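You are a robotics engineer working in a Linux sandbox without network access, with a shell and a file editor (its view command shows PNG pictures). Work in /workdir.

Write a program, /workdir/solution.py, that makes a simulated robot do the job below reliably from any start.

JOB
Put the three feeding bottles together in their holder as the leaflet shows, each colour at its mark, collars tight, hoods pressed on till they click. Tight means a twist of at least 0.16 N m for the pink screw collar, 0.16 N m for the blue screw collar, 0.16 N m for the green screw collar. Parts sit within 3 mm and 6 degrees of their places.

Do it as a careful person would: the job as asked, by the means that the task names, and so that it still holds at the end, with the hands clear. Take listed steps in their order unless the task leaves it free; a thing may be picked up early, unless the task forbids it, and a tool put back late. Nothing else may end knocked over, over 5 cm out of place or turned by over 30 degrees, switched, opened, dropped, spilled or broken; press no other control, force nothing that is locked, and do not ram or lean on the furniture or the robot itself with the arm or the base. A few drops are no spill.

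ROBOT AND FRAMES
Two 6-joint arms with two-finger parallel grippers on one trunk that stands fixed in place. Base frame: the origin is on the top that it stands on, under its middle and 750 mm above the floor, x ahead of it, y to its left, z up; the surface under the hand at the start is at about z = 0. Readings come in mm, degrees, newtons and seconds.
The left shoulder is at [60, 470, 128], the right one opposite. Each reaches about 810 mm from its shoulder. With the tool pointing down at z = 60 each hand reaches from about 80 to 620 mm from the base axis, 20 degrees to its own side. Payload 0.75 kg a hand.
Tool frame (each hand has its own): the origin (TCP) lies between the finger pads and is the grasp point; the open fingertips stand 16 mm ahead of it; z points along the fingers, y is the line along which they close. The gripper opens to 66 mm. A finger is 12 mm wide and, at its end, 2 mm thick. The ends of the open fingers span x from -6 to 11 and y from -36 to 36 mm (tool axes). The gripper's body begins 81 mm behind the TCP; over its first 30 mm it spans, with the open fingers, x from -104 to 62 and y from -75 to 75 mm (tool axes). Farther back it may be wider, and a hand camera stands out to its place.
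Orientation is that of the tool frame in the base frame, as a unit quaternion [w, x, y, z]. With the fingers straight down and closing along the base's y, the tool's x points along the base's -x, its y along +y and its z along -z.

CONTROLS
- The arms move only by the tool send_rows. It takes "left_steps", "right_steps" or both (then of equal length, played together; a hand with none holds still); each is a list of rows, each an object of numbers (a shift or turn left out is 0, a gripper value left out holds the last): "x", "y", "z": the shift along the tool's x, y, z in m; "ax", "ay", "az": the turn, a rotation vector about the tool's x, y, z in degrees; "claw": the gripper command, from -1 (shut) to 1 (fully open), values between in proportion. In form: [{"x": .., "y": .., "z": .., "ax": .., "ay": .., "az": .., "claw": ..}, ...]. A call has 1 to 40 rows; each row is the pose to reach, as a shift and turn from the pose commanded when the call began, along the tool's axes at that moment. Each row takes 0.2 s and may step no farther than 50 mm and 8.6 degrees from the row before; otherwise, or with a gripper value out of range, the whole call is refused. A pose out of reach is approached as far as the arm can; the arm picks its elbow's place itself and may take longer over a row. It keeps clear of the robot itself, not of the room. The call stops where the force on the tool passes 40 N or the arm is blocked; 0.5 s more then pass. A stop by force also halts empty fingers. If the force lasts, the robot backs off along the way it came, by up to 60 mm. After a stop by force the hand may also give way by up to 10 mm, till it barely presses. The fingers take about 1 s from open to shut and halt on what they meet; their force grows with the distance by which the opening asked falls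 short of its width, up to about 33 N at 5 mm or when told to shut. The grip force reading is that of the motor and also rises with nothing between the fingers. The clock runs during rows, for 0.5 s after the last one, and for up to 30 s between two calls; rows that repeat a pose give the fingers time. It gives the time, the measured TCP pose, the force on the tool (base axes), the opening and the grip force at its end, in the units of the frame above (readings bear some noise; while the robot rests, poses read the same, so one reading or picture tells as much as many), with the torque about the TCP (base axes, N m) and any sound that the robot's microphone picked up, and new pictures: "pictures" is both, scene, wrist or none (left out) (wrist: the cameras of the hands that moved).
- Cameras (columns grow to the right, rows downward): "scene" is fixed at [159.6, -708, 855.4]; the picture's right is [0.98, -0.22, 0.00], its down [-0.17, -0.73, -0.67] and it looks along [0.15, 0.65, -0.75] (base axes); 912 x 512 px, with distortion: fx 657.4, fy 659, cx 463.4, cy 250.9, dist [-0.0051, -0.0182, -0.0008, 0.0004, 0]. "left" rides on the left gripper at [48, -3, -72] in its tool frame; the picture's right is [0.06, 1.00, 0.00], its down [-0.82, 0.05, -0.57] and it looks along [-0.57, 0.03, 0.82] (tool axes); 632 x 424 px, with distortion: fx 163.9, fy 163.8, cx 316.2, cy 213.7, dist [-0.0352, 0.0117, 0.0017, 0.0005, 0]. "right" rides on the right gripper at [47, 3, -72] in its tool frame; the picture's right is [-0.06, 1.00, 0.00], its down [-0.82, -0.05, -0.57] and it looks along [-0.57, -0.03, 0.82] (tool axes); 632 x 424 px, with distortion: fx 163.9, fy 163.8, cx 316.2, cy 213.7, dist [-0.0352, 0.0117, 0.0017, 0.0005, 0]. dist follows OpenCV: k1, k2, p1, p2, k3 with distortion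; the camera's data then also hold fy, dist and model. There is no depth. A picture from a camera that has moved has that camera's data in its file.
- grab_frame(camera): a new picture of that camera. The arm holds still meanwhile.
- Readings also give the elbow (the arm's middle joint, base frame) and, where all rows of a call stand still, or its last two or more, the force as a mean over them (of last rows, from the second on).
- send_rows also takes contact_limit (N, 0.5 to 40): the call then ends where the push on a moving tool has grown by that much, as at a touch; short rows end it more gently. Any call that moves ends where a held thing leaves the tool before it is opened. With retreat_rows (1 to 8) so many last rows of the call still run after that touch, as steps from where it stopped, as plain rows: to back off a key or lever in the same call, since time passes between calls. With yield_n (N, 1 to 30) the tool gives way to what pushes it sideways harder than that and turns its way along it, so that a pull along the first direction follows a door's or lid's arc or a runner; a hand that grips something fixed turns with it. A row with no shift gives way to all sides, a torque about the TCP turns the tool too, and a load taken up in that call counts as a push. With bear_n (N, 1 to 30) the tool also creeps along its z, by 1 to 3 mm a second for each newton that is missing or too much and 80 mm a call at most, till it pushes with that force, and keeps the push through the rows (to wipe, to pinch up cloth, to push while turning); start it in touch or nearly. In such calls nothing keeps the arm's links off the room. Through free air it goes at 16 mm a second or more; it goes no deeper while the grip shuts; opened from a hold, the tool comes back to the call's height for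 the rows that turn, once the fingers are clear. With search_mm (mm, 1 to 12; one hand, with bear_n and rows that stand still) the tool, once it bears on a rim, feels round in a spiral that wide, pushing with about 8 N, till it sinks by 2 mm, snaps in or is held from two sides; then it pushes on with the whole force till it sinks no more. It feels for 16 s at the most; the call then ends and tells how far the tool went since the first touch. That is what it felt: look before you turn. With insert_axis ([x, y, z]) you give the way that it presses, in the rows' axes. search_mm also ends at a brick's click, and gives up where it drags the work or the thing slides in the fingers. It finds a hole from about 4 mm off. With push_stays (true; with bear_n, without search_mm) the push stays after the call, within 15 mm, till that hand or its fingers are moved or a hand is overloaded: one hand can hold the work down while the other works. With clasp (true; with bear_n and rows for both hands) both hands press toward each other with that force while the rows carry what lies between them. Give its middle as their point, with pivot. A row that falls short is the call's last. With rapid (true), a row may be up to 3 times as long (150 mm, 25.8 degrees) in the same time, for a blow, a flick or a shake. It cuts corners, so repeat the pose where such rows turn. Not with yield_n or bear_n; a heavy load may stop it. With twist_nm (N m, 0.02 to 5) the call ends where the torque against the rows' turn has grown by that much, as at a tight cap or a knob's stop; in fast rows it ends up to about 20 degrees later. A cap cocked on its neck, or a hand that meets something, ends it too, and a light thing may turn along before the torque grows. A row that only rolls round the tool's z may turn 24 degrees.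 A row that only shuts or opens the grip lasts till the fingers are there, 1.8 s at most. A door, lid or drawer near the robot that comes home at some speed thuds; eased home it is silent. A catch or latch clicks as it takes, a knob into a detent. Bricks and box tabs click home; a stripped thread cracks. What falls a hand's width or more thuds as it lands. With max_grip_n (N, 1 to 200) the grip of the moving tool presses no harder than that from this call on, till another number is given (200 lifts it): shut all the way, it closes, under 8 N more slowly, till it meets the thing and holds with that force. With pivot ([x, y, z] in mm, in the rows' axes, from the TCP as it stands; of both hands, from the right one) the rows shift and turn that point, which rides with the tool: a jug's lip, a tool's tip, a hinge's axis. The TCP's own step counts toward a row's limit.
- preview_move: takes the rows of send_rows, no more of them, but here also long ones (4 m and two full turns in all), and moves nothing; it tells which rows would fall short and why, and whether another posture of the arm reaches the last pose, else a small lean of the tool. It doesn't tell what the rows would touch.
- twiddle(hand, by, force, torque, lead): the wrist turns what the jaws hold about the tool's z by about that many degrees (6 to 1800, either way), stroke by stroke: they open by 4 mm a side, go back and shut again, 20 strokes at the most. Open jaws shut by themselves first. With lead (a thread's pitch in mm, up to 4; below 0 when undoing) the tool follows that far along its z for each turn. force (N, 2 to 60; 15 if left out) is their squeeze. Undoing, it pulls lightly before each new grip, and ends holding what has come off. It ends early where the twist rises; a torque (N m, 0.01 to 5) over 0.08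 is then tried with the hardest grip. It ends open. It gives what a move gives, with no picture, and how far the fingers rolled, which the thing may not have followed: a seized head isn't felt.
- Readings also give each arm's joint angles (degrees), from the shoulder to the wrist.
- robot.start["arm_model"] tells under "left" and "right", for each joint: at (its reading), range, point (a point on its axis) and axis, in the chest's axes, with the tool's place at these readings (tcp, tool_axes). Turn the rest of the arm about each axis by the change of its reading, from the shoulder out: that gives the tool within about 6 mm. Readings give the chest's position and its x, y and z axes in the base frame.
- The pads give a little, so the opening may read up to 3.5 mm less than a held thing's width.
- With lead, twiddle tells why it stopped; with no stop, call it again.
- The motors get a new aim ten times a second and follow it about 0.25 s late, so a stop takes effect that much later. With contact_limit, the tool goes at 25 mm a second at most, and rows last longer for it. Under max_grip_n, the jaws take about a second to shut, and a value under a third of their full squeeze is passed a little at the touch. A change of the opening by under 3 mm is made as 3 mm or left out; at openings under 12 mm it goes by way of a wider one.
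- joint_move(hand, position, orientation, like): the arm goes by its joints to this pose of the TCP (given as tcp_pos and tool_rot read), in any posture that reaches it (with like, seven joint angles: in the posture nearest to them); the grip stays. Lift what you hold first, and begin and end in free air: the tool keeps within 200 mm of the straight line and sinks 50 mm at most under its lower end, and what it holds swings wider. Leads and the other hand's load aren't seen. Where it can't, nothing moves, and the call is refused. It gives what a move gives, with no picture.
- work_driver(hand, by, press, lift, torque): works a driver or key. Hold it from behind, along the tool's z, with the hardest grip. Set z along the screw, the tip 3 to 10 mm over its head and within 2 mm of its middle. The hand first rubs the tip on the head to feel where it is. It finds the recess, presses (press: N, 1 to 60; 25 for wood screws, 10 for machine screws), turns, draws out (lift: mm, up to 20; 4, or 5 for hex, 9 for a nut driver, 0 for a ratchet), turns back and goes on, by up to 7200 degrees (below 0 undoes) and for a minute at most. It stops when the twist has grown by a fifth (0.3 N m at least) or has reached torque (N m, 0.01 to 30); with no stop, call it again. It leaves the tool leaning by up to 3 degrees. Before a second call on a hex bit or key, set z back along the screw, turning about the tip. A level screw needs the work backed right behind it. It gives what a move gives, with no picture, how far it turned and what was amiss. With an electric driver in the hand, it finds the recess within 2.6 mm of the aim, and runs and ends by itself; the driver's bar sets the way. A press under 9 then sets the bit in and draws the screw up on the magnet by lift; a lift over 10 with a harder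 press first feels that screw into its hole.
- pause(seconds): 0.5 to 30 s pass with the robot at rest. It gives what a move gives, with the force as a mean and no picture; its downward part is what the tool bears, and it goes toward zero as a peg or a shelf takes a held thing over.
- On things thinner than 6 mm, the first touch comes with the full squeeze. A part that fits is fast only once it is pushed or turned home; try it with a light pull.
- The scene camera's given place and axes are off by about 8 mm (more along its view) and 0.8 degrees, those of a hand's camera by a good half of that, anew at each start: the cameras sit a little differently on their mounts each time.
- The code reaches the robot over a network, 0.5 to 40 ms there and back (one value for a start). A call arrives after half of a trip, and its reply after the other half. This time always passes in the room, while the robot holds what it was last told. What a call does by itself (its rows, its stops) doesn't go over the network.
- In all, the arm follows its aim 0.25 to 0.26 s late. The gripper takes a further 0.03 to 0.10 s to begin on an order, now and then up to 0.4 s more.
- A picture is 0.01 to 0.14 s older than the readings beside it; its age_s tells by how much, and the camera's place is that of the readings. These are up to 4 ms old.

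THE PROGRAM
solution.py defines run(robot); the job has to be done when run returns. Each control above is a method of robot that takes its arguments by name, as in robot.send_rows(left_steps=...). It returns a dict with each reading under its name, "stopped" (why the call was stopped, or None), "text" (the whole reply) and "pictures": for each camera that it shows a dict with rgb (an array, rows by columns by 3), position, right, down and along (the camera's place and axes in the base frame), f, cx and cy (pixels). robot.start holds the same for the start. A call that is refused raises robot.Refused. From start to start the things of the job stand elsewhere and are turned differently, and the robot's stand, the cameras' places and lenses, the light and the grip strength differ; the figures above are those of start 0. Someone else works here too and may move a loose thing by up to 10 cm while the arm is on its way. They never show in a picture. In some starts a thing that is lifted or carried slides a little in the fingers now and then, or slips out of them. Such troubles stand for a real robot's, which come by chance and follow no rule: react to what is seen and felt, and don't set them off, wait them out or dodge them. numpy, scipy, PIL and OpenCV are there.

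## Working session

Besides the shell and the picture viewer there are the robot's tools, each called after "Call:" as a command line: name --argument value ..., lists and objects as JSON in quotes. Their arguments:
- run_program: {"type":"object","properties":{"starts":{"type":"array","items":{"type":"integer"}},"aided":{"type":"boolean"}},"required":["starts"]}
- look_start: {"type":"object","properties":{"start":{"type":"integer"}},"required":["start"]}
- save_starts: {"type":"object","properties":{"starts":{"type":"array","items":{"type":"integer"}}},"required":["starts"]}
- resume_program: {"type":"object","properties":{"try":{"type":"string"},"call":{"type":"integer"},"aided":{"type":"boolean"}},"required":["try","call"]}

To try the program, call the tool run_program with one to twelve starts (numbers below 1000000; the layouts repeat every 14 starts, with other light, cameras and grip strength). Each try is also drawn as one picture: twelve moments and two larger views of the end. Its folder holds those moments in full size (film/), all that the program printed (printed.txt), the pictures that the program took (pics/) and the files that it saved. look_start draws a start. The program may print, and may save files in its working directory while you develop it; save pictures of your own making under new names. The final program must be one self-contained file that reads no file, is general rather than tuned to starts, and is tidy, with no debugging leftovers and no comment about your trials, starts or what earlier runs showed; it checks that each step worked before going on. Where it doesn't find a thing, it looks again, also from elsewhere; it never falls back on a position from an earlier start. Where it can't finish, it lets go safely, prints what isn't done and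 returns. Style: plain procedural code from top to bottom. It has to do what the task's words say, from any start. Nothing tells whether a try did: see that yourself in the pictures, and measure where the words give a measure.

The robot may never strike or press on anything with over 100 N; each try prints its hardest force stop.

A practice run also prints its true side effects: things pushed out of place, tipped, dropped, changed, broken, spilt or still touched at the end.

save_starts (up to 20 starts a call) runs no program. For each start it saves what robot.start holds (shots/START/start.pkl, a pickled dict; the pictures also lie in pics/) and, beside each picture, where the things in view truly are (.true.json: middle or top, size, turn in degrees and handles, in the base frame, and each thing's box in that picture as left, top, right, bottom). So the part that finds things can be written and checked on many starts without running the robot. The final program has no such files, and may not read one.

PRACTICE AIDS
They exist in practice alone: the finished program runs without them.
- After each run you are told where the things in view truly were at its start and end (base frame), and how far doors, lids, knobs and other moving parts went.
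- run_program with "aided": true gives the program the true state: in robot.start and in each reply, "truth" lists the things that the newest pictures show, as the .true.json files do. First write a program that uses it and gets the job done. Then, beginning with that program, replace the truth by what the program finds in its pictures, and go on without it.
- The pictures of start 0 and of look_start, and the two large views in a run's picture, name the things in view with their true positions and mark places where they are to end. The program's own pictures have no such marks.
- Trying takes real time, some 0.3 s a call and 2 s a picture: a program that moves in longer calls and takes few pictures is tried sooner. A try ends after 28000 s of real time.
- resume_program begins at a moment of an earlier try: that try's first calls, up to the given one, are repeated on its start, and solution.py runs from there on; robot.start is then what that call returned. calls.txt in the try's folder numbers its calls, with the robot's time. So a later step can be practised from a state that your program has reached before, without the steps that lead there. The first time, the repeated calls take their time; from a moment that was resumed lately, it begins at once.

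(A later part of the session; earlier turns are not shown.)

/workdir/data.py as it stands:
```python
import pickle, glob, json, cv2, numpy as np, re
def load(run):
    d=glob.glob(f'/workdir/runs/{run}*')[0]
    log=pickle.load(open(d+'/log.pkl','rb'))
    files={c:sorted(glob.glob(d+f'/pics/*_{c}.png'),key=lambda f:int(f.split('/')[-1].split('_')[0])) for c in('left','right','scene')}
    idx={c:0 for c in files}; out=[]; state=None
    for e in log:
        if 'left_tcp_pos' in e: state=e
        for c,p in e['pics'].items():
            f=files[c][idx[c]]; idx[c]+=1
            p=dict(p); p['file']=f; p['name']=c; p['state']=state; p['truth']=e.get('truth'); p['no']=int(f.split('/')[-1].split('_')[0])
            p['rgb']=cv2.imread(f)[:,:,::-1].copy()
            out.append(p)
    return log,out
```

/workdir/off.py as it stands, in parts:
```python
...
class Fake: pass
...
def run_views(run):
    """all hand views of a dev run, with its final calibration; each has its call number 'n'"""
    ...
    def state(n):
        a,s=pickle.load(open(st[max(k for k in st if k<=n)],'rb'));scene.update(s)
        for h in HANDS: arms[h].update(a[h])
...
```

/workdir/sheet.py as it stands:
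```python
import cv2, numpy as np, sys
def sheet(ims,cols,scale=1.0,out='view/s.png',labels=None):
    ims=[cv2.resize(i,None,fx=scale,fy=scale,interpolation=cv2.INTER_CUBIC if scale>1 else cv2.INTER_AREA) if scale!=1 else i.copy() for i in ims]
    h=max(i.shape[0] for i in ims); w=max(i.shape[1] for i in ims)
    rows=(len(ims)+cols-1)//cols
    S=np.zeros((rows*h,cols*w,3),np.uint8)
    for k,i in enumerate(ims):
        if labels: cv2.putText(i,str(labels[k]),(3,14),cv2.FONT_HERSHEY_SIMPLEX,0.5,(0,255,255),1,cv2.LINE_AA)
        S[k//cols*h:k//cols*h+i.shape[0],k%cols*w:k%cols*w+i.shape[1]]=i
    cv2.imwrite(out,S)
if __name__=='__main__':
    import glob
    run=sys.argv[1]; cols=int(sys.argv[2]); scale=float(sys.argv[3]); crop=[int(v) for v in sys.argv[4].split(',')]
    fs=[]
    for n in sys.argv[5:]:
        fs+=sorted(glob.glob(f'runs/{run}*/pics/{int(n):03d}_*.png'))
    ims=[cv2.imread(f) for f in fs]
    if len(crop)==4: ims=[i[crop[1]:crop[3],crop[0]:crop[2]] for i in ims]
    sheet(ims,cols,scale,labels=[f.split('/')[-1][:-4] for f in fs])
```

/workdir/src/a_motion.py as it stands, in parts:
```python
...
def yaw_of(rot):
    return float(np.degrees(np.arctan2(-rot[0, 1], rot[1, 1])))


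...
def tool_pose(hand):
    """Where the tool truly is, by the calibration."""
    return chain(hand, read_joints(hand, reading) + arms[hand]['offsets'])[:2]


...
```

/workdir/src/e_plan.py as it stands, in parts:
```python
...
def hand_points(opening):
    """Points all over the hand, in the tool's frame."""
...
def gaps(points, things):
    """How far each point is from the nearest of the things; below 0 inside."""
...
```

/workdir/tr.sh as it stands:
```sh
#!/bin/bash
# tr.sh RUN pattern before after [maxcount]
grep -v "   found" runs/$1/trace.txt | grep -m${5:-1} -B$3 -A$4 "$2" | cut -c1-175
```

```bash
cd /workdir; ./tr.sh 020_start4 "passed its limit" 9 12; ./tr.sh 020_start1 "passed its limit" 6 30;  ./tr.sh 020_start13 "no bottle can" 8 1; grep -c . runs/020_start13/trace.txt; grep found runs/020_start13/trace.txt | grep bottle
```

```text
[573 948s]    look [-0.1  2.1  0.5  1.   0.7  0. ] pink hood [398.6 -84.5  29.1] t1.1 s0.83/1.00 ERR [-6.4 10.5  0.1] t1/0
[576 951s]    settle 3 [0.4 0.2 1.2] [-0.1  0.1 -0.1]
[577 954s]    ease 1 True [ 0.5 -0.4 -0.3] [0.0, 1.9, 2.2] 
[578 956s]    ease 1 True [-0.8 -0.3 -0.2] [0.8, 0.8, 2.0] 
[579 957s]    grip 48.0 11.1
[581 959s]    held [ 0.6 -0.  -2.2  0.1 -0.1  0. ] s0.88/0.72 ERR [-6.4 10.3 -0.6] t0/0 w48.0
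[581 959s] ASIDE right
[585 966s]    held [ 0.3  0.1 -0.7 -0.3 -0.3 -0. ] s0.82/0.72 ERR [-7.9  4.7 -0.5] t1/1 w48.0
[589 970s]    settle 4 [ 8.1  2.  10.8] [ 1.6 -0.9 -1.9]
[590 971s] TROUBLE the right hand was stopped in row 2 (right hand): the force on the tool passed its limit at 41 N (the readings are from after the stop); the commanded pose 
[593 974s] ASIDE right
[597 980s]    held [ 0.1 -0.   0.1  0.  -0.3  0. ] s0.79/0.72 ERR [-8.6  5.2 -0.5] t3/3 w48.0
[600 984s]    settle 3 [-1.3  0.6 -0.7] [-0.2  0.5  0.3]
[601 987s]    ease 1 True [0.4 1.4 2.7] [-0.3, 1.1, 2.3] 
[605 991s]    settle 4 [-0.9 -0.3 -1.9] [-0.1  0.1  0.1]
[606 993s]    ease 1 True [-0.2  0.4  0.9] [0.6, 1.0, 4.5] 
[609 996s]    look [-0.1  0.5  0.2 -0.3 -0.2  0. ] pink hood [211.7 -30.   29.4] t0.5 s0.84/1.00 ERR [-8.3  5.   0.4] t0/0
[609 996s] TAKE left pink hood [211.7 -30.   29.4] t0.5 s0.84/1.00 a0 h0.4 tries2 TRUE [220, -35, 29] t0 y-92
[614 1007s]    look [ 0.6 -0.3  0.4  0.5  1.  -0. ] pink hood [212.3 -30.3  29.8] t0.9 s0.81/1.00 ERR [-7.7  4.7  0.8] t1/0
[617 1012s]    ease 1 True [ 0.3  1.  -0.1] [0.2, -0.8, 2.8] 
[620 1015s]    ease 1 True [-0.1 -0.1  0.2] [0.3, -1.7, 2.5] 
[621 1017s]    grip 47.0 11.4
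[640 1033s]    ease 1 True [-0.1 -1.  -0. ] [0.5, 1.4, 2.3] 
[643 1037s]    ease 1 True [-0.3  1.4  0.9] [0.5, 0.6, 3.0] 
[644 1039s]    grip 47.2 9.8
[646 1041s]    held [ 2.3  0.  -0.8  0.1  0.   0. ] s0.88/0.74 ERR [-5.   7.4  0.3] t0/0 w47.2
[646 1041s] ASIDE right
[650 1048s]    held [ 0.2 -0.1 -0.7  0.5  0.1  0.1] s0.84/0.74 ERR [-7.1  2.2  0.4] t1/1 w47.2
[654 1052s] TROUBLE the right hand was stopped in row 3 (right hand): the force on the tool passed its limit at 40 N (the readings are from after the stop); the commanded pose
[657 1056s] ASIDE right
[661 1062s]    held [ 0.   0.1  0.1  0.2 -0.   0. ] s0.82/0.74 ERR [-7.8  2.4 -0.1] t3/2 w47.2
[664 1065s]    settle 3 [-0.7  1.   1.5] [ 0.2  0.1 -0.1]
[665 1068s]    ease 1 True [-0.8 -1.7  1.5] [0.1, 0.4, 2.1] 
[668 1072s]    ease 1 True [0.4 1.2 1.1] [-0.4, 0.8, 7.3] 
[671 1075s]    look [-1.6  1.   0.1 -0.9 -0.4 -0. ] pink hood [226.8 -23.9  29.4] t0.8 s0.82/1.00 ERR [-7.2  3.1  0.4] t1/0
[671 1075s] TAKE left pink hood [226.8 -23.9  29.4] t0.8 s0.82/1.00 a0 h0.4 tries2 TRUE [234, -27, 29] t0 y-80
[676 1086s]    look [ 1.8 -0.6  0.1  0.9  0.2  0. ] pink hood [228.6 -24.5  29.6] t0.4 s0.85/1.00 ERR [-5.4  2.5  0.6] t0/0
[678 1090s]    ease 1 True [-0.3 -0.9  0.8] [0.2, -0.5, 2.4] 
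[680 1092s]    ease 1 True [-1.7  0.5  0.7] [1.3, -0.6, 1.8] 
[682 1096s]    grip 47.2 9.9
[684 1097s]    held [ 0.5  0.9 -1.7 -0.  -0.1  0. ] s0.86/0.68 ERR [-4.8  3.1  0.6] t0/0 w47.2
[684 1097s] SET pink
[688 1104s]    held [ 0.4 -0.1 -0.4  0.1 -0.2  0. ] s0.76/0.69 ERR [-7.5  4.4  0.3] t0/0 w47.2
[688 1104s]    holder [ 0.2  0.4  0.  -0.   0.   0.3] s0.85/0.24
[688 1104s]    seated pink collar 1 [ 0.7  0.1  2.4 -0.4  0.2  0. ] s0.76/0.75 
[691 1108s]    ease 1 True [-0.7 -0.2  0.7] [0.0, 0.3, 1.4] 
[694 1112s]    ease 1 True [-0.1 -0.2 -0.3] [0.6, 0.4, 2.3] 
[702 1123s]    seated pink hood 2 [ 0.2  0.2 -1.1  0.2  1.   0. ] s0.68/1.00 TRUE [231, 261, 153] t0 y-117
[702 1123s]    seated pink hood 2 [-0.  -0.  -0.  -0.1  0.1  0. ] s0.66/1.00 TRUE [231, 261, 153] t0 y-117
[702 1123s] PRESS pink
[705 1129s]    ease 1 True [-0.3  0.1 -0.7] [-0.2, 0.1, 2.6] 
[706 1130s]    ease 1 True [-0.4  0.1  0.5] [0.3, 0.1, 2.2] 
[707 1132s]      bear 4 [225.9 261.  188.6] [0.2, -0.2, 8.1] Mz -0.01 q6 0  
[708 1134s]      bear 9 [225.4 261.4 188.4] [2.0, -1.8, 11.3] Mz -0.03 q6 -0  
[709 1136s]      bear 14 [225.3 261.6 188.3] [0.9, -1.4, 16.5] Mz 0.02 q6 -0  
[710 1138s]      bear 19 [225.4 261.3 187.2] [1.2, -0.4, 23.7] Mz 0.01 q6 0  ['heard: snap']
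[711 1139s]      bear 2 [223.8 263.6 187.7] [-1.7, 1.3, 5.4] Mz 0.02 q6 0  
[715 1145s]    seated pink hood 2 [0.4 0.2 0.  0.6 4.  0. ] s0.66/1.00 TRUE [231, 261, 152] t0 y-117
[715 1145s]    seated pink hood 2 [ 0.1 -0.   0.1 -0.2 -0.9  0. ] s0.62/1.00 TRUE [231, 261, 152] t0 y-117
[125 302s]    grip 37.8 17.7
[127 304s]    held [-0.6  0.1 -3.3  0.3 -0.2  0. ] s0.75/0.84 ERR [ 2.8 -1.5  0.9] t0/0 w37.8
[127 304s] SET pink
[131 310s]    held [ 0.7 -0.2 -0.5 -0.   0.2  0. ] s0.74/0.84 ERR [ 2.8 -1.4  2.3] t0/0 w37.8
[131 310s]    holder [ 1.5  0.1  0.   0.   0.  -0. ] s0.85/0.80
[134 315s]    ease 1 True [-0.9 -1.  -1.6] [0.0, 0.4, 2.3] 
[137 319s]    ease 1 True [ 0.3 -0.1  3.9] [0.8, 0.3, 2.5] STOP
[142 325s]    seated pink bottle 2 [-0.1  0.3  2.1  0.1  0.8  0. ] s0.79/0.76 TRUE [283, 260, 67] t0 y-166
[142 325s] TROUBLE no bottle can be taken
[145 329s] TROUBLE no bottle can be taken
53
[39 88s]    found green bottle [333.1 547.1  64.3] t0.3 s0.77/1.00 0.84 TRUE [331, 549, 64] t0 y-66
[39 88s]    found pink bottle [371.8 443.8  63.7] t0.3 s0.69/1.00 0.76 TRUE [370, 445, 64] t0 y-90
[39 88s]    found blue bottle [371.1 369.5  56.9] t179.2 s0.62/1.00 0.74 TRUE [370, 370, 64] t0 y-90
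```

```bash
cd /workdir; cat > t9.py <<'E'
exec(open("off.py").read())
for run,a,b in (('020_start4',582,607),('020_start1',647,669)):
    V=run_views(run);V.state(a)
    g=scene['stacks']['green'];print(run,g[-1]['place'],len(g))
    for n in range(a,b):
        e=V.log[n]
        if 'right_tcp_pos' not in e: 
            tr=[(x['name'][6:],x['centre'],x['tilt']) for x in e.get('truth',[]) if 'green' in x['name'] and 'collar' in x['name']];print(n,'pic',tr);continue
        reading.update(e);pose=tool_pose('right');H=hand_points(60.0);pts=H@pose[1].T+pose[0];gg=gaps(pts,g);k=gg.argmin()
        top=(g[-1]['place']+[0,0,53]-pose[0])@pose[1]
        if n<a+11 or n>b-8: print(n,pose[0],'yaw %.0f'%yaw_of(pose[1]),'gap %.0f'%gg[k],H[k],'teat tip in tool',top,e['right_force'],(e['stopped'] or '')[:30])
E
python3 t9.py; ls runs/020_start4/film runs/020_start1/film | head -30
```

```text
020_start4 [225.11  89.62 130.  ] 5
582 [399.6  -78.63 178.4 ] yaw 129 gap 135 [-104.   28.  -92.] teat tip in tool [-238.66   30.84  -29.43] [-5.9, -7.9, -3.2] 
583 [186.7   -0.61 174.17] yaw 137 gap 30 [-15.76 -47.92 -20.  ] teat tip in tool [-33.05 -91.87 -12.73] [-2.2, -7.2, -2.9] 
584 [194.25   0.26  80.63] yaw 136 gap -8 [-22. -75. -85.] teat tip in tool [ -29.45  -87.4  -104.46] [-0.3, 1.1, 10.1] 
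585 pic [('screw collar', [235.0, 87.0, 124.0], 1)]
586 [219.47 -26.56  73.97] yaw 136 gap 24 [-22. -75. -97.] teat tip in tool [ -65.5   -91.67 -112.8 ] [0.9, 4.2, 10.7] 
587 [221.84 -25.3   73.74] yaw 135 gap 25 [-22. -75. -97.] teat tip in tool [ -67.76  -87.13 -113.89] [-1.5, -9.9, 22.3] 
588 [223.87 -25.55  72.94] yaw 135 gap 26 [-22. -75. -97.] teat tip in tool [ -69.27  -85.91 -114.89] [-0.1, -8.7, 30.5] 
589 [225.19 -25.92  72.14] yaw 134 gap 28 [-22. -75. -97.] teat tip in tool [ -70.9   -84.78 -115.87] [-0.3, -10.0, 38.2] 
590 [225.99 -25.4   72.56] yaw 134 gap 28 [-22. -75. -97.] teat tip in tool [ -71.54  -84.14 -115.01] [-1.5, -2.9, 2.6] stopped in row 2 (right hand):
591 [225.89 -25.3   72.86] yaw 134 gap 28 [-22. -75. -97.] teat tip in tool [ -71.43  -84.13 -114.7 ] [-1.1, -1.8, 1.9] 
592 [225.89 -25.3   73.06] yaw 134 gap 28 [-22. -75. -97.] teat tip in tool [ -71.45  -84.13 -114.5 ] [-1.1, -1.9, 2.0] 
597 pic [('screw collar', [261.0, 65.0, 125.0], 19)]
600 [208.29 -26.8   60.62] yaw 127 gap 27 [-22. -75. -97.] teat tip in tool [ -68.6   -82.58 -131.48] [0.0, 0.9, -3.3] 
601 [210.01 -26.01  38.06] yaw 126 gap 27 [-22. -75. -97.] teat tip in tool [ -67.67  -82.04 -152.62] [-0.3, 1.1, 2.3] 
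602 [209.46 -28.53  34.23] yaw 126 gap 28 [-22. -75. -97.] teat tip in tool [ -67.73  -82.94 -157.7 ] [0.4, 1.8, 2.1] 
603 [208.75 -28.34  34.33] yaw 127 gap 28 [-22. -75. -97.] teat tip in tool [ -66.86  -83.68 -157.52] [-0.6, -5.1, 0.8] 
604 [209.12 -26.73  35.53] yaw 127 gap 26 [-22. -75. -97.] teat tip in tool [ -66.08  -82.7  -155.99] [-2.9, -6.3, -0.4] 
605 [208.64 -27.74  33.44] yaw 127 gap 27 [-22. -75. -97.] teat tip in tool [ -66.49  -83.27 -158.3 ] [1.5, 6.1, -0.1] 
606 [209.34 -27.04  27.23] yaw 126 gap 27 [-22. -75. -97.] teat tip in tool [ -65.5   -82.3  -164.49] [0.6, 1.0, 4.5] 
020_start1 [248.48 111.92 111.  ] 4
647 [ 270.94 -268.18  244.99] yaw 30 gap 331 [-20.08  53.56 -32.  ] teat tip in tool [-168.34  340.49   85.28] [1.1, -0.4, -0.2] 
648 [ 270.94 -268.18  244.99] yaw 30 gap 331 [-20.08  53.56 -32.  ] teat tip in tool [-168.34  340.49   85.28] [1.5, 0.9, -0.4] 
649 [ 270.94 -268.08  244.99] yaw 30 gap 331 [-20.08  53.56 -32.  ] teat tip in tool [-168.13  340.43   85.47] [0.9, 0.9, -0.6] 
650 [ 270.94 -268.08  245.09] yaw 30 gap 331 [-20.08  53.56 -32.  ] teat tip in tool [-168.13  340.43   85.56] [1.0, 0.4, 0.3] 
651 [ 270.94 -268.08  245.09] yaw 30 gap 331 [-20.08  53.56 -32.  ] teat tip in tool [-168.13  340.43   85.56] [0.5, 1.0, -0.7] 
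652 [ 270.94 -268.08  245.19] yaw 30 gap 331 [-20.08  53.56 -32.  ] teat tip in tool [-168.13  340.43   85.66] [0.6, 0.2, -0.6] 
653 pic [('screw collar', [245.0, 110.0, 124.0], 0)]
654 [ 270.94 -268.18  245.39] yaw 30 gap 331 [-20.08  53.56 -32.  ] teat tip in tool [-168.18  340.52   85.87] [0.5, 1.6, 0.1] 
655 pic [('screw collar', [245.0, 110.0, 124.0], 0)]
656 [ 270.84 -268.18  245.49] yaw 30 gap 331 [-20.08  53.56 -32.  ] teat tip in tool [-168.27  340.46   85.97] [0.4, 0.0, -0.1] 
657 [ 270.84 -268.18  245.49] yaw 30 gap 331 [-20.08  53.56 -32.  ] teat tip in tool [-168.27  340.46   85.97] [0.8, 0.2, 0.0] 
662 [ 270.73 -268.29  245.8 ] yaw 30 gap 332 [-20.08  53.56 -32.  ] teat tip in tool [-168.24  340.53   86.46] [0.2, -0.4, 0.4] 
663 [ 270.73 -268.29  245.9 ] yaw 30 gap 332 [-20.08  53.56 -32.  ] teat tip in tool [-168.24  340.53   86.56] [-0.2, 0.0, 0.0] 
664 [ 270.73 -268.29  245.9 ] yaw 30 gap 332 [-20.08  53.56 -32.  ] teat tip in tool [-168.24  340.53   86.56] [1.1, 0.2, 0.9] 
665 pic [('screw collar', [245.0, 110.0, 124.0], 0)]
666 [ 270.73 -268.29  246.  ] yaw 30 gap 332 [-20.08  53.56 -32.  ] teat tip in tool [-168.24  340.53   86.66] [0.5, 0.3, -0.1] 
667 pic [('screw collar', [245.0, 110.0, 124.0], 0)]
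668 [ 270.73 -268.29  246.  ] yaw 30 gap 332 [-20.08  53.56 -32.  ] teat tip in tool [-168.24  340.53   86.66] [-0.8, -0.2, -0.9] 
runs/020_start1/film:
00_0s.png
01_50s.png
02_129s.png
03_180s.png
04_256s.png
05_355s.png
06_439s.png
07_602s.png
08_827s.png
09_1020s.png
10_1195s.png
11_1340s.png

runs/020_start4/film:
00_0s.png
01_51s.png
02_83s.png
03_164s.png
04_233s.png
05_323s.png
06_402s.png
07_569s.png
08_783s.png
09_1019s.png
10_1134s.png
11_1260s.png
```

```bash
cd /workdir; ./tr.sh 020_start1 "green hood does not" 5 22;  ./tr.sh 020_start10 "green collar does not" 12 22; ./tr.sh 020_start11 "bottle does not go" 8 28; ./tr.sh 020_start1 "bottle has slipped" 6 22
```

```text
[803 1279s]    seated green hood 2 [ 3.2 -3.  -7.  -7.  -2.9  0. ] s0.18/1.00 TRUE [277, 75, 154] t14 y-111
[803 1279s]    seated green hood 2 [ 9.9 -8.2 -5.3  9.2  9.5  0. ] s0.26/1.00 TRUE [277, 75, 154] t14 y-111
[803 1279s]    holder [-0.1  0.2  0.   0.   0.  -0. ] s0.88/0.33
[803 1279s]    seated green hood 2 [ 2.5 -2.8 -5.6 -7.1 -2.3  0. ] s0.18/1.00 TRUE [277, 75, 154] t14 y-111
[803 1279s]    seated green hood 2 [ 9.6 -7.9 -4.5  9.8  8.8  0. ] s0.24/1.00 TRUE [277, 75, 154] t14 y-111
[803 1279s] TROUBLE the green hood does not sit in its place
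[808 1285s]    seated green hood 2 [ 3.8 -3.5 -4.5  0.8  6.4  0. ] s0.17/1.00 TRUE [277, 75, 154] t14 y-111
[808 1285s]    seated green hood 2 [ 10.8  -9.3 -16.7   3.7   7.3   0. ] s0.26/1.00 TRUE [277, 75, 154] t14 y-111
[808 1285s]    seated green hood 2 [ 0.7 -1.3  0.1  0.   0.2  0. ] s0.29/1.00 TRUE [277, 75, 154] t14 y-111
[808 1285s]    holder [ 0.2 -0.   0.  -0.   0.   0. ] s0.82/0.56
[808 1285s]    seated green hood 2 [ 2.9 -2.8 -5.9 -3.4  3.9  0. ] s0.17/1.00 TRUE [277, 75, 154] t14 y-111
[808 1285s]    seated green hood 2 [ 10.   -8.7 -17.4   2.2   4.5   0. ] s0.26/1.00 TRUE [277, 75, 154] t14 y-111
[808 1285s]    seated green hood 2 [ 1.  -1.8 -1.2 -0.1 -0.   0. ] s0.28/1.00 TRUE [277, 75, 154] t14 y-111
[808 1285s] TROUBLE the green hood does not sit in its place
[813 1291s]    seated green hood 2 [ 3.4 -3.6 -5.5  4.1 10.3  0. ] s0.17/1.00 TRUE [277, 75, 154] t14 y-111
[813 1291s]    seated green hood 2 [ 10.7  -9.9 -11.2   2.    3.    0. ] s0.29/1.00 TRUE [277, 75, 154] t14 y-111
[813 1291s]    seated green hood 2 [ 0.3 -0.7 -3.7  0.3  0.2  0. ] s0.29/1.00 TRUE [277, 75, 154] t14 y-111
[813 1291s]    holder [-0.2  0.   0.  -0.  -0.  -0. ] s0.88/0.34
[813 1291s]    seated green hood 2 [ 3.5 -3.3 -5.   3.3 10.5  0. ] s0.17/1.00 TRUE [277, 75, 154] t14 y-111
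[813 1291s]    seated green hood 2 [ 10.5  -9.6 -12.    0.4   1.5   0. ] s0.28/1.00 TRUE [277, 75, 154] t14 y-111
[813 1291s]    seated green hood 2 [ 0.7 -1.  -2.7  0.3  0.2  0. ] s0.29/1.00 TRUE [277, 75, 154] t14 y-111
[813 1291s] TROUBLE the green hood does not sit in its place
[818 1297s]    seated green hood 2 [ 2.7 -2.8 -6.9 -1.1  8.8  0. ] s0.18/1.00 TRUE [277, 75, 154] t14 y-111
[818 1297s]    seated green hood 2 [10.  -8.6 -9.4  9.5 10.3  0. ] s0.24/1.00 TRUE [277, 75, 154] t14 y-111
[818 1297s]    holder [ 0.5 -0.1  0.   0.  -0.  -0. ] s0.81/0.56
[818 1297s]    seated green hood 2 [ 3.4 -3.4 -6.9 -1.5  7.7  0. ] s0.17/1.00 TRUE [277, 75, 154] t14 y-111
[818 1297s]    seated green hood 2 [ 9.3 -8.  -7.4 10.   9.7  0. ] s0.24/1.00 TRUE [277, 75, 154] t14 y-111
[818 1297s] TROUBLE the green hood does not sit in its place
[416 694s]    holder [ 0.5 -0.8  0.   0.  -0.   0.1] s0.77/0.35
[416 694s]    seated teat 1 [ 1.2  0.   0.2  0.1 -0.2  0. ] s0.52/0.67 
[419 700s]    ease 1 True [-0.1  0.5 -3. ] [0.4, -0.1, 2.5] 
[423 704s]    ease 2 False [ 0.2 -1.9  7.3] [-0.6, -0.2, -1.2] STOP
[428 711s]    seated green collar 2 [ 2.1 -1.2  5.7 11.6  3.2  0. ] s0.81/0.86 TRUE [269, 252, 131] t13 y-118
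[428 711s]    holder [-0.1  0.6 -0.   0.  -0.  -0. ] s0.86/0.32
[428 711s]    seated green collar 2 [ 2.1 -1.9  5.7 11.3  3.2  0. ] s0.80/0.86 TRUE [269, 252, 131] t13 y-118
[428 711s] STRAIGHTEN green collar [269.  252.5 133.7] t11.7 s0.80/0.86 TRUE [269, 252, 131] t13 y-118
[431 720s]    ease 1 True [0.3 0.5 0.4] [0.7, -0.4, 2.5] 
[432 721s]    ease 1 True [0.3 0.3 0.4] [0.0, 0.4, 2.2] 
[433 723s]    grip 51.8 19.4
[436 727s]    ease 1 True [ 0.5 -0.7  0.7] [0.6, 0.3, 4.6] 
[438 731s] TROUBLE the green collar does not sit in its place
[444 738s]    seated green collar 2 [ 0.8 -2.2  6.8  8.4 -2.9  0. ] s0.82/0.87 TRUE [268, 252, 131] t10 y-119
[444 738s]    holder [ 0.5 -0.2  0.  -0.  -0.  -0. ] s0.78/0.18
[444 738s]    seated green collar 2 [ 0.2 -2.1  6.8  8.4 -2.9  0. ] s0.82/0.86 TRUE [268, 252, 131] t10 y-119
[444 738s] STRAIGHTEN green collar [267.6 252.1 134.9] t8.8 s0.82/0.86 TRUE [268, 252, 131] t10 y-119
[447 744s]    ease 1 True [ 0.5 -0.1  1.9] [1.3, -0.6, 2.1] 
[450 748s]    ease 1 True [ 0.5 -0.5  1. ] [0.6, 0.2, 3.0] 
[451 749s]    grip 51.0 17.3
[454 753s]    ease 1 True [0.3 0.3 2.6] [-1.6, -0.2, -2.4] STOP
[456 756s] TROUBLE the green collar does not sit in its place
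[462 763s]    seated green collar 2 [-0.8  0.9  3.7  1.6 -0.4  0. ] s0.81/0.82 TRUE [267, 254, 128] t0 y-114
[462 763s]    seated green collar 2 [-0.  -0.1 -0.3  0.6 -0.1  0. ] s0.81/0.82 TRUE [267, 254, 128] t0 y-114
[462 763s] TIGHTEN green
[464 770s]    holder [-0.8  0.2  0.  -0.   0.  -0.1] s0.89/0.34
[466 774s]    ease 1 True [-0.4  0.5 -0.3] [-0.3, 0.2, 2.1] 
[467 775s]    ease 1 True [-0.1  0.2  0.4] [1.0, -0.7, 2.2] 
[468 777s]    grip 49.7 33.0
[469 782s]      bear 10 [268.1 253.6 132. ] [-1.9, 2.1, 13.1] Mz 0.02 q6 -154  
[470 783s]      bear 2 [266.9 254.3 132.1] [-0.2, 0.8, 5.5] Mz 0.03 q6 -155  
[474 791s]    grip 48.3 32.9
[475 799s]      bear 18 [268.5 252.3 128.2] [-0.5, 1.6, 2.6] Mz -0.06 q6 -72 stopped in row 32 (left hand): the torque grew by the amount 
[476 801s]      bear 2 [268.6 252.3 128.1] [0.4, 0.9, 5.9] Mz -0.01 q6 -71  
[481 808s]    grip 49.1 32.7
[44 128s]    ease 1 True [-1.2  0.2  1.9] [0.2, 0.4, 1.5] 
[47 132s]    ease 1 True [-1.   0.1  0. ] [-0.2, -0.5, 2.6] 
[48 133s]    grip 38.1 17.7
[50 135s]    held [-0.9  0.3 -2.4 -0.4 -0.2  0. ] s0.78/0.84 ERR [5.3 1.8 0.7] t0/0 w38.1
[50 135s] SET blue
[54 142s]    held [-2.1  0.3 -2.7 -0.8 -5.5  0. ] s0.75/0.84 ERR [3.1 0.3 4.3] t6/1 w38.1
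[54 142s]    holder [-0.5 -0.4 -0.   0.  -0.   0.1] s0.87/0.66
[57 146s]    ease 2 False [-1.9 -1.8 15.5] [1.4, -0.7, 0.3] STOP
[58 147s] TROUBLE the bottle does not go onto its place
[61 151s] SET blue
[63 152s]    held [ 0.3  0.5 -2.  -1.5 -1.1 -0.1] s0.78/0.83 ERR [ 1.6 -0.9  5.7] t2/8 w37.9
[63 152s]    holder [-0.3  0.   0.   0.   0.  -0. ] s0.85/0.69
[67 157s]    ease 2 False [ 0.4 -0.6 17.8] [-1.9, 1.9, -1.2] STOP
[68 158s] TROUBLE the bottle does not go onto its place
[71 162s] ASIDE left
[75 167s]    held [ 0.3  0.8 -1.2 -1.  -0.9 -0.1] s0.66/0.84 ERR [ 4.6 -3.1  4.6] t2/9 w37.9
[77 171s]    ease 1 True [-0.3  0.1  0.7] [0.2, 0.1, 1.5] 
[79 173s]    ease 2 False [1.3 1.3 8.6] [0.9, -1.5, 2.3] STOP
[82 176s] TROUBLE the blue bottle is not where it was
[85 179s] TAKE left pink bottle [342.6 450.   62.3] t0.6 s0.74/1.00 a0 h0.2 tries2 TRUE [338, 448, 64] t0 y-77
[87 182s]    look [ 0.8 -1.1  1.3  0.4 -0.4 -0. ] pink bottle [343.4 448.9  63.6] t0.5 s0.75/1.00 ERR [ 5.4  0.9 -0.4] t0/0
[89 186s]    ease 1 True [ 0.2 -0.2  0.2] [0.2, -0.9, 2.2] 
[90 187s]    ease 1 True [-0.6 -0.2 -0.2] [-0.2, 0.1, 3.0] 
[91 189s]    grip 38.9 18.5
[93 191s]    held [ 0.2  0.4 -0.9 -0.4  0.2  0. ] s0.79/0.84 ERR [ 5.9  0.8 -0.7] t0/0 w38.9
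[93 191s] SET pink
[97 196s]    held [-0.6  0.3 -0.5 -0.9 -1.4  0. ] s0.67/0.84 ERR [4.3 1.1 1.4] t1/0 w38.9
[97 196s]    holder [ 0.6 -0.1  0.   0.   0.  -0. ] s0.86/0.47
[99 200s]    ease 1 True [0.9 1.1 2.8] [0.3, -1.4, 1.7] 
[102 203s]    settle 3 [-0.2  0.4 -0.6] [0.1 0.1 0.2]
[103 204s]    ease 1 True [-0.5 -0.1  3.2] [-1.2, 1.7, -2.0] STOP
[108 211s]    seated pink bottle 2 [-0.7  0.9  2.6 -0.  -0.8  0. ] s0.79/0.77 TRUE [243, 274, 67] t0 y-100
[108 211s] TAKE left green bottle [374.5 522.   62.1] t0.6 s0.72/1.00 a0 h0.3 tries2 TRUE [370, 520, 64] t0 y-90
[110 216s]    look [ 1.2 -0.8  1.6  0.3  0.1 -0. ] green bottle [375.7 521.2  63.6] t0.7 s0.82/1.00 ERR [ 5.7  1.2 -0.4] t1/0
[113 221s]    ease 1 True [-0.   0.1  0.7] [0.3, 0.2, 2.0] 
[114 222s]    ease 1 True [-0.6  0.1  0.4] [0.8, 0.9, 3.2] 
[115 224s]    grip 37.9 18.1
[91 195s] TAKE left green bottle [391.1 544.1  63.6] t0.4 s0.70/1.00 a6 h0.7 tries2 TRUE [403, 540, 64] t0 y-102
[94 204s]    look [ 0.9  0.1  0.1 -0.1 -0.1  0. ] green bottle [392.  544.2  63.6] t0.4 s0.87/1.00 ERR [-11.    4.2  -0.4] t0/0
[98 209s]    settle 4 [-0.6  1.  -0.4] [-0.1  0.1 -0.2]
[99 211s]    ease 1 True [-1.4 -0.5  1.1] [1.0, -0.3, 2.6] 
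[101 214s]    ease 1 True [ 0.9 -0.1  0.5] [0.8, 0.1, 2.2] 
[102 215s]    grip 37.8 17.9
[103 218s] TROUBLE the bottle has slipped out of the left hand
[106 221s] SEARCH [('bottle', 'green')] [391.9 543.3 181. ]
[112 237s] TAKE left green bottle [392.4 544.7  62.2] t0.1 s0.69/1.00 a6 h0.4 tries2 TRUE [404, 541, 64] t0 y-102
[114 239s]    look [ 0.   0.3  1.4 -0.2  0.1  0. ] green bottle [392.4 545.   63.5] t0.3 s0.87/1.00 ERR [-11.6   4.   -0.5] t0/0
[116 243s]    ease 1 True [-1.4  1.7 -0.9] [-0.4, -0.2, 1.2] 
[118 245s]    ease 1 True [ 1.4 -0.4  1. ] [0.2, -0.7, 2.0] 
[119 247s]    grip 38.3 19.2
[121 249s]    held [ 1.6  0.5 -0.5 -0.2  0.8 -0. ] s0.68/0.84 ERR [-10.2   4.4   0.4] t0/1 w38.3
[121 249s] SET green
[125 256s]    held [ 0.2 -0.3  1.1  0.9 -0.3  0.1] s0.70/0.84 ERR [-5.2  3.4  1.5] t1/0 w38.0
[125 256s]    holder [ 0.1 -0.1  0.   0.  -0.   0.1] s0.89/0.45
[128 261s]    ease 1 True [-0.5  0.8  4.6] [-0.1, -1.3, 1.6] 
[130 264s]    ease 1 True [0.6 0.2 3. ] [1.0, 1.8, -0.2] STOP
[135 270s]    seated green bottle 2 [ 0.7  0.1  0.7 -0.5 -1.3  0. ] s0.76/0.79 TRUE [256, 100, 67] t0 y-67
[135 270s] TAKE left tube [275.7 357.1  45.3] t0.2 s0.71/1.00 a0 h0.2 tries2 TRUE [285, 354, 45] t0 y-21
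[138 275s]    look [ 0.   0.2 -0.6 -0.2 -0.1  0. ] tube [275.7 357.3  44.7] t0.1 s0.79/1.00 ERR [-9.3  3.3 -0.3] t0/0
[140 279s]    ease 1 True [-0.1 -0.3  1.5] [0.4, -0.7, 2.6] 
[142 281s]    ease 1 True [-0.1  0.  -0.4] [0.2, 0.0, 1.9] 
[143 283s]    grip 14.8 13.6
[145 284s]    held [ 0.5 -0.1 -0.9  1.4  0.2  0. ] s0.87/0.69 ERR [-9.2  4.  -0.4] t1/2 w14.8
[145 284s] SET pink
[148 289s]    held [ 0.5  0.1 -0.6  0.   0.1  0. ] s0.84/0.69 ERR [-7.9  3.6  0.4] t1/1 w14.8
[148 289s]    holder [ 0.5  0.5  0.  -0.  -0.   0.1] s0.85/0.62
```

```bash
cd /workdir; ls; wc -l src/*.py
```

```text
__pycache__
cache
calib1.py
calib2.py
data.py
dev.py
dev0.py
exp1.py
exp2.py
fing.py
fitfing.py
fitprof.py
kin.py
kin0.py
lag.py
lg.py
o1.txt
o2.txt
off.py
pics
poses004.pkl
rec.py
rect.py
runs
sag.py
sheet.py
shots
solution.py
src
src_018
st.py
start0
t1.py
t2.py
t3.py
t4.py
t5.py
t6.py
t7.py
t8.py
t9.py
tplan.py
tr.sh
truthtab.py
view
vis0.py
  271 src/a_motion.py
  371 src/b_vision.py
  243 src/c_find.py
  137 src/d_survey.py
  230 src/e_plan.py
  186 src/f_handle.py
  298 src/g_job.py
 1736 total
```

```bash
cd /workdir; cat src/a_motion.py
```

```text
import functools
import itertools

import cv2
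import numpy as np
from scipy.spatial.transform import Rotation

HANDS = ('left', 'right')
UP = np.array([0.0, 0.0, 1.0])
DOWN = np.diag([-1.0, 1.0, -1.0])
# The gripper's widest opening, and how far the fingertips stand ahead of the TCP (mm).
FULL_OPENING, FINGERTIP = 66.0, 16.0

# The arm at zero readings: the step to each joint (mm), then to the TCP.
LINKS = np.array([[0, 0, 0], [0, 0, 0], [59.55, 0, 300], [0, 0, 200], [0, 0, 100], [0, 0, 104.7], [0, 0, 95.1]], float)
# The joint readings that plans keep within, a few degrees short of the joints' ends.
JOINT_LOW = np.array([-168, -98, 12, -120, 8, -168.0])
JOINT_HIGH = np.array([168, 65, 172, 120, 120, 168.0])
# A first guess at how far friction keeps each joint behind its aim (degrees).
FRICTION = np.array([0.15, 0.48, 0.4, 0.13, 0.21, 0.15])

# So many setbacks in a row end the job.
PATIENCE = 10

robot = None
reading = {}
arms = {}
scene = {}


# ---------------------------------------------------------------- geometry

def turn(vector):
    """Rotation matrix of a rotation vector given in degrees."""
    return cv2.Rodrigues(np.radians(np.asarray(vector, float)))[0]


def turn_vector(matrix):
    return Rotation.from_matrix(matrix).as_rotvec(degrees=True)


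def unit(vector):
    return vector / np.maximum(np.linalg.norm(vector, axis=-1, keepdims=True), 1e-9)


def length(vector):
    return float(np.linalg.norm(vector))


def wrap(angle):
    return (angle + 180.0) % 360.0 - 180.0


def ramp(value, zero, one):
    return np.clip((value - zero) / (one - zero), 0.0, 1.0)


def swing(a, b):
    """The shortest rotation that takes direction a to direction b."""
    axis = np.cross(a, b)
    if length(axis) < 1e-9:
        return np.eye(3) if a @ b > 0 else turn(180 * unit(np.cross(a, [0.3, 0.9, 0.1])))
    return turn(unit(axis) * np.degrees(np.arctan2(length(axis), a @ b)))


def angle_between(a, b):
    return float(np.degrees(np.arctan2(length(np.cross(a, b)), a @ b)))


def downward(yaw):
    """Tool straight down, its camera looking along the given heading."""
    return turn([0, 0, yaw]) @ DOWN


def yaw_of(rot):
    return float(np.degrees(np.arctan2(-rot[0, 1], rot[1, 1])))


# ---------------------------------------------------------------- kinematics

def chain(hand, q):
    """TCP position and rotation, and each joint's point and axis."""
    arm = arms[hand]
    place, rot, points, axes = arm['shoulder'], np.eye(3), [], []
    for k, axis in enumerate(arm['axes']):
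        place = place + rot @ LINKS[k]
        points.append(place)
        axes.append(rot @ axis)
        rot = rot @ turn(axis * q[k])
    return place + rot @ LINKS[6], rot, np.array(points), np.array(axes)


def solve_joints(hand, place, rot):
    """Joint angles (elbow up, wrist bent down) for a TCP pose; None if out of reach."""
    arm = arms[hand]
    side = arm['axes'][0][2]
    wrist = place - rot[:, 2] * (LINKS[5, 2] + LINKS[6, 2]) - arm['shoulder']
    upper, fore = length(LINKS[2]), LINKS[3, 2] + LINKS[4, 2]
    bend = (wrist @ wrist - upper ** 2 - fore ** 2) / (2 * upper * fore)
    if abs(bend) > 0.9995:
        return None
    bend = np.arccos(bend)
    kink = np.arctan2(LINKS[2, 0], LINKS[2, 2])
    lean = np.arctan2(np.hypot(wrist[0], wrist[1]), wrist[2]) - np.arctan2(fore * np.sin(bend), upper + fore * np.cos(bend))
    pan, shoulder, elbow = np.degrees([np.arctan2(wrist[1], wrist[0]), lean - kink, bend + kink])
    local = (turn([0, 0, pan]) @ turn([0, shoulder + elbow, 0])).T @ rot
    twist, pitch, roll = np.degrees([np.arctan2(local[1, 2], local[0, 2]), np.arccos(np.clip(local[2, 2], -1, 1)),
                                     np.arctan2(local[2, 1], -local[2, 0])])
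    return np.array([side * pan, shoulder, elbow, side * twist, pitch, side * roll])


def joints_for(hand, place, rot, slack=0.0):
    """The readings at which the calibrated TCP has this pose; None if it can't."""
    q = solve_joints(hand, np.asarray(place, float), rot)
    if q is None:
        return None
    q = q - arms[hand]['offsets']
    return q if np.all((q > JOINT_LOW - slack) & (q < JOINT_HIGH + slack)) else None


def read_pose(hand, state):
    w, x, y, z = state[hand + '_tool_rot']
    return np.array(state[hand + '_tcp_pos'], float), Rotation.from_quat([x, y, z, w]).as_matrix()


def read_joints(hand, state):
    """Joint readings, refined by the TCP reading, which has finer steps."""
    q = np.delete(np.array(state[hand + '_joint angles'], float), 2)
    fine = solve_joints(hand, *read_pose(hand, state))
    return fine if fine is not None and np.abs(fine - q).max() < 0.3 else q


def tool_pose(hand):
    """Where the tool truly is, by the calibration."""
    return chain(hand, read_joints(hand, reading) + arms[hand]['offsets'])[:2]


# ---------------------------------------------------------------- motion

def lead(arm, q):
    """How far the joints' aim has to be ahead of them, against sag and friction."""
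    stretch = ramp(q[1], -15.0, 35.0)
    sag = np.array([0, 0.15 + 0.75 * stretch, -0.6, 0, 1.2, 0])
    return arm['rubbing'] * arm['friction'] * [1, 1 + 0.4 * stretch, 1, 1, 1, 1] - sag


def note_lag(arm, turned, short, reversal):
    """Learn from how far the joints turned and fell short: their friction, and how hard each now leans on it."""
    if np.abs(turned[:5]).max() < 4:
        arm['friction'] = np.clip(arm['friction'] + 0.035 * np.clip(short, -0.5, 0.5) * reversal, 0.5 * FRICTION, 2 * FRICTION)
    arm['rubbing'] = np.clip(arm['rubbing'] + short / arm['friction'] * ramp(np.abs(turned), 2.0, 0.0), -1, 1)


def row_between(start, end):
    shift = start[1].T @ (end[0] - start[0]) / 1000
    return dict(zip(('x', 'y', 'z', 'ax', 'ay', 'az'), map(float, np.r_[shift, turn_vector(start[1].T @ end[1])])))


def send(hand, rows, **options):
    """Send rows, counting the clicks that are heard and noting a part that gets lost. Tells why they were stopped, if so."""
    reading.update(robot.send_rows(**{hand + '_steps': rows}, **options))
    scene['clicks'] += any(line.startswith('heard') and ('snap' in line or 'click' in line) for line in reading['text'].splitlines())
    held, stopped = arms[hand]['held'], reading['stopped'] or ''
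    if held and (reading[hand + '_grip_width'] < 0.6 * held['width'] or 'left the tool' in stopped):
        arms[hand]['held'], scene['missed_at'] = None, tool_pose(hand)[0]
        raise Trouble('the %s has slipped out of the %s hand' % (held['kind'], hand))
    return stopped


def path_to(start, end, step, spin=6.0):
    shift, rotation = end[0] - start[0], turn_vector(end[1] @ start[1].T)
    count = int(max(1, np.ceil(length(shift) / step), np.ceil(length(rotation) / spin)))
    return [(start[0] + shift * k / count, turn(rotation * k / count) @ start[1]) for k in range(1, count + 1)]


def claw_for(opening):
    return float(np.clip(2 * opening / FULL_OPENING - 1, -1, 1))


def follow(hand, poses, opening=None, **options):
    """Run the tool through these poses, one row each. Tells whether a touch that was felt for ended it."""
    arm = arms[hand]
    targets = [joints_for(hand, *pose, slack=10) for pose in poses]
    if any(q is None for q in targets):
        raise Trouble('the %s hand cannot reach %s' % (hand, np.round(poses[-1][0])))
    while targets:
        start = last = read_joints(hand, reading)
        origin = aim = chain(hand, start + lead(arm, start))[:2]
        rubbed, rows = arm['rubbing'], []
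        while targets and len(rows) < 32:
            q, earlier = targets.pop(0), aim
            arm['rubbing'] = np.clip(arm['rubbing'] + (q - last) / 0.08, -1, 1)
            last, aim = q, chain(hand, q + lead(arm, q))[:2]
            rows += [row_between(origin, pose) for pose in path_to(earlier, aim, 48.0, 8.3)]
        rows = rows + [dict(rows[-1])] * 2
        if opening is not None:
            rows[0]['claw'] = claw_for(opening)
        stopped = send(hand, rows, **options)
        if not stopped:
            now = read_joints(hand, reading)
            note_lag(arm, now - start, last - now, (arm['rubbing'] - rubbed) * (not options))
        if stopped and not (options and 'as was asked' in stopped):
            raise Trouble('the %s hand was %s' % (hand, stopped))
        if stopped:
            return True
    return False


def move(hand, place, rot, step=35.0, **options):
    return follow(hand, path_to(tool_pose(hand), (np.asarray(place, float), rot), step), **options)


def swing_path(hand, start, end):
    """The straight way between two poses, turning the way round that the wrist allows."""
    first, last = (solve_joints(hand, *pose) for pose in (start, end))
    if first is None or joints_for(hand, *end) is None:
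        raise Trouble('the %s hand cannot reach %s' % (hand, np.round(end[0])))
    count = int(max(1, np.ceil(length(end[0] - start[0]) / 40), np.ceil(np.abs(last - first).max() / 7.5)))
    poses = []
    for share in np.arange(1, count + 1) / count:
        between = chain(hand, first + share * (last - first))
        straight = start[0] + share * (end[0] - start[0])
        poses.append(between[:2] if joints_for(hand, straight, between[1]) is None else (straight, between[1]))
    return poses


def swing_to(hand, place, rot, **options):
    follow(hand, swing_path(hand, tool_pose(hand), (place, rot)), **options)


def settle(hand, place, rot, within=0.8, tries=4):
    """Correct the tool's pose until it is within so many mm and degrees of the aim."""
    for _ in range(tries):
        now = tool_pose(hand)
        if length((now[0] - place) * [1, 1, 0.6]) < within and length(turn_vector(now[1] @ rot.T)) < within:
            return
        move(hand, place, rot)


def ease_to(hand, place, rot):
    """Go slowly to a pose, or until a touch. Tells whether the way was free."""
    for _ in range(2):
        if not move(hand, place, rot, 5, contact_limit=9) or length(tool_pose(hand)[0] - place) < 4:
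            return length(tool_pose(hand)[0] - place) < 12
    return False


def grip(hand, opening, force=200):
    send(hand, [{'claw': claw_for(opening)}], max_grip_n=force)
    return reading[hand + '_grip_width']


class Trouble(Exception):
    pass


def set_up(the_robot):
    global robot
    robot = the_robot
    scene.update(holder=None, loose=[], stacks={colour: [] for colour in COLOURS}, holes=[], mats=None, area=None,
                 missed_at=np.array([280.0, 0.0, 0.0]), mishaps=[], patience=PATIENCE, clicks=0)
    reading.clear()
    reading.update(robot.start)
    for hand in HANDS:
        model = robot.start['arm_model'][hand]
        side = np.sign(model['axis'][0][2])
        axes = np.array([[0, 0, side], [0, 1, 0], [0, 1, 0], [0, 0, side], [0, 1, 0], [0, 0, side]], float)
        arms[hand] = {'shoulder': np.array(robot.start['chest position']) + model['point'][1], 'axes': axes,
                      'offsets': np.zeros(6), 'friction': FRICTION, 'rubbing': np.zeros(6), 'whites': [], 'held': None}
        mount = compose(invert(read_pose(hand, robot.start)), camera_reading(robot.start['pictures'][hand]))
        arms[hand].update(read_mount=mount, mount=mount, mount_error=np.zeros(6), fingers=None)
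```

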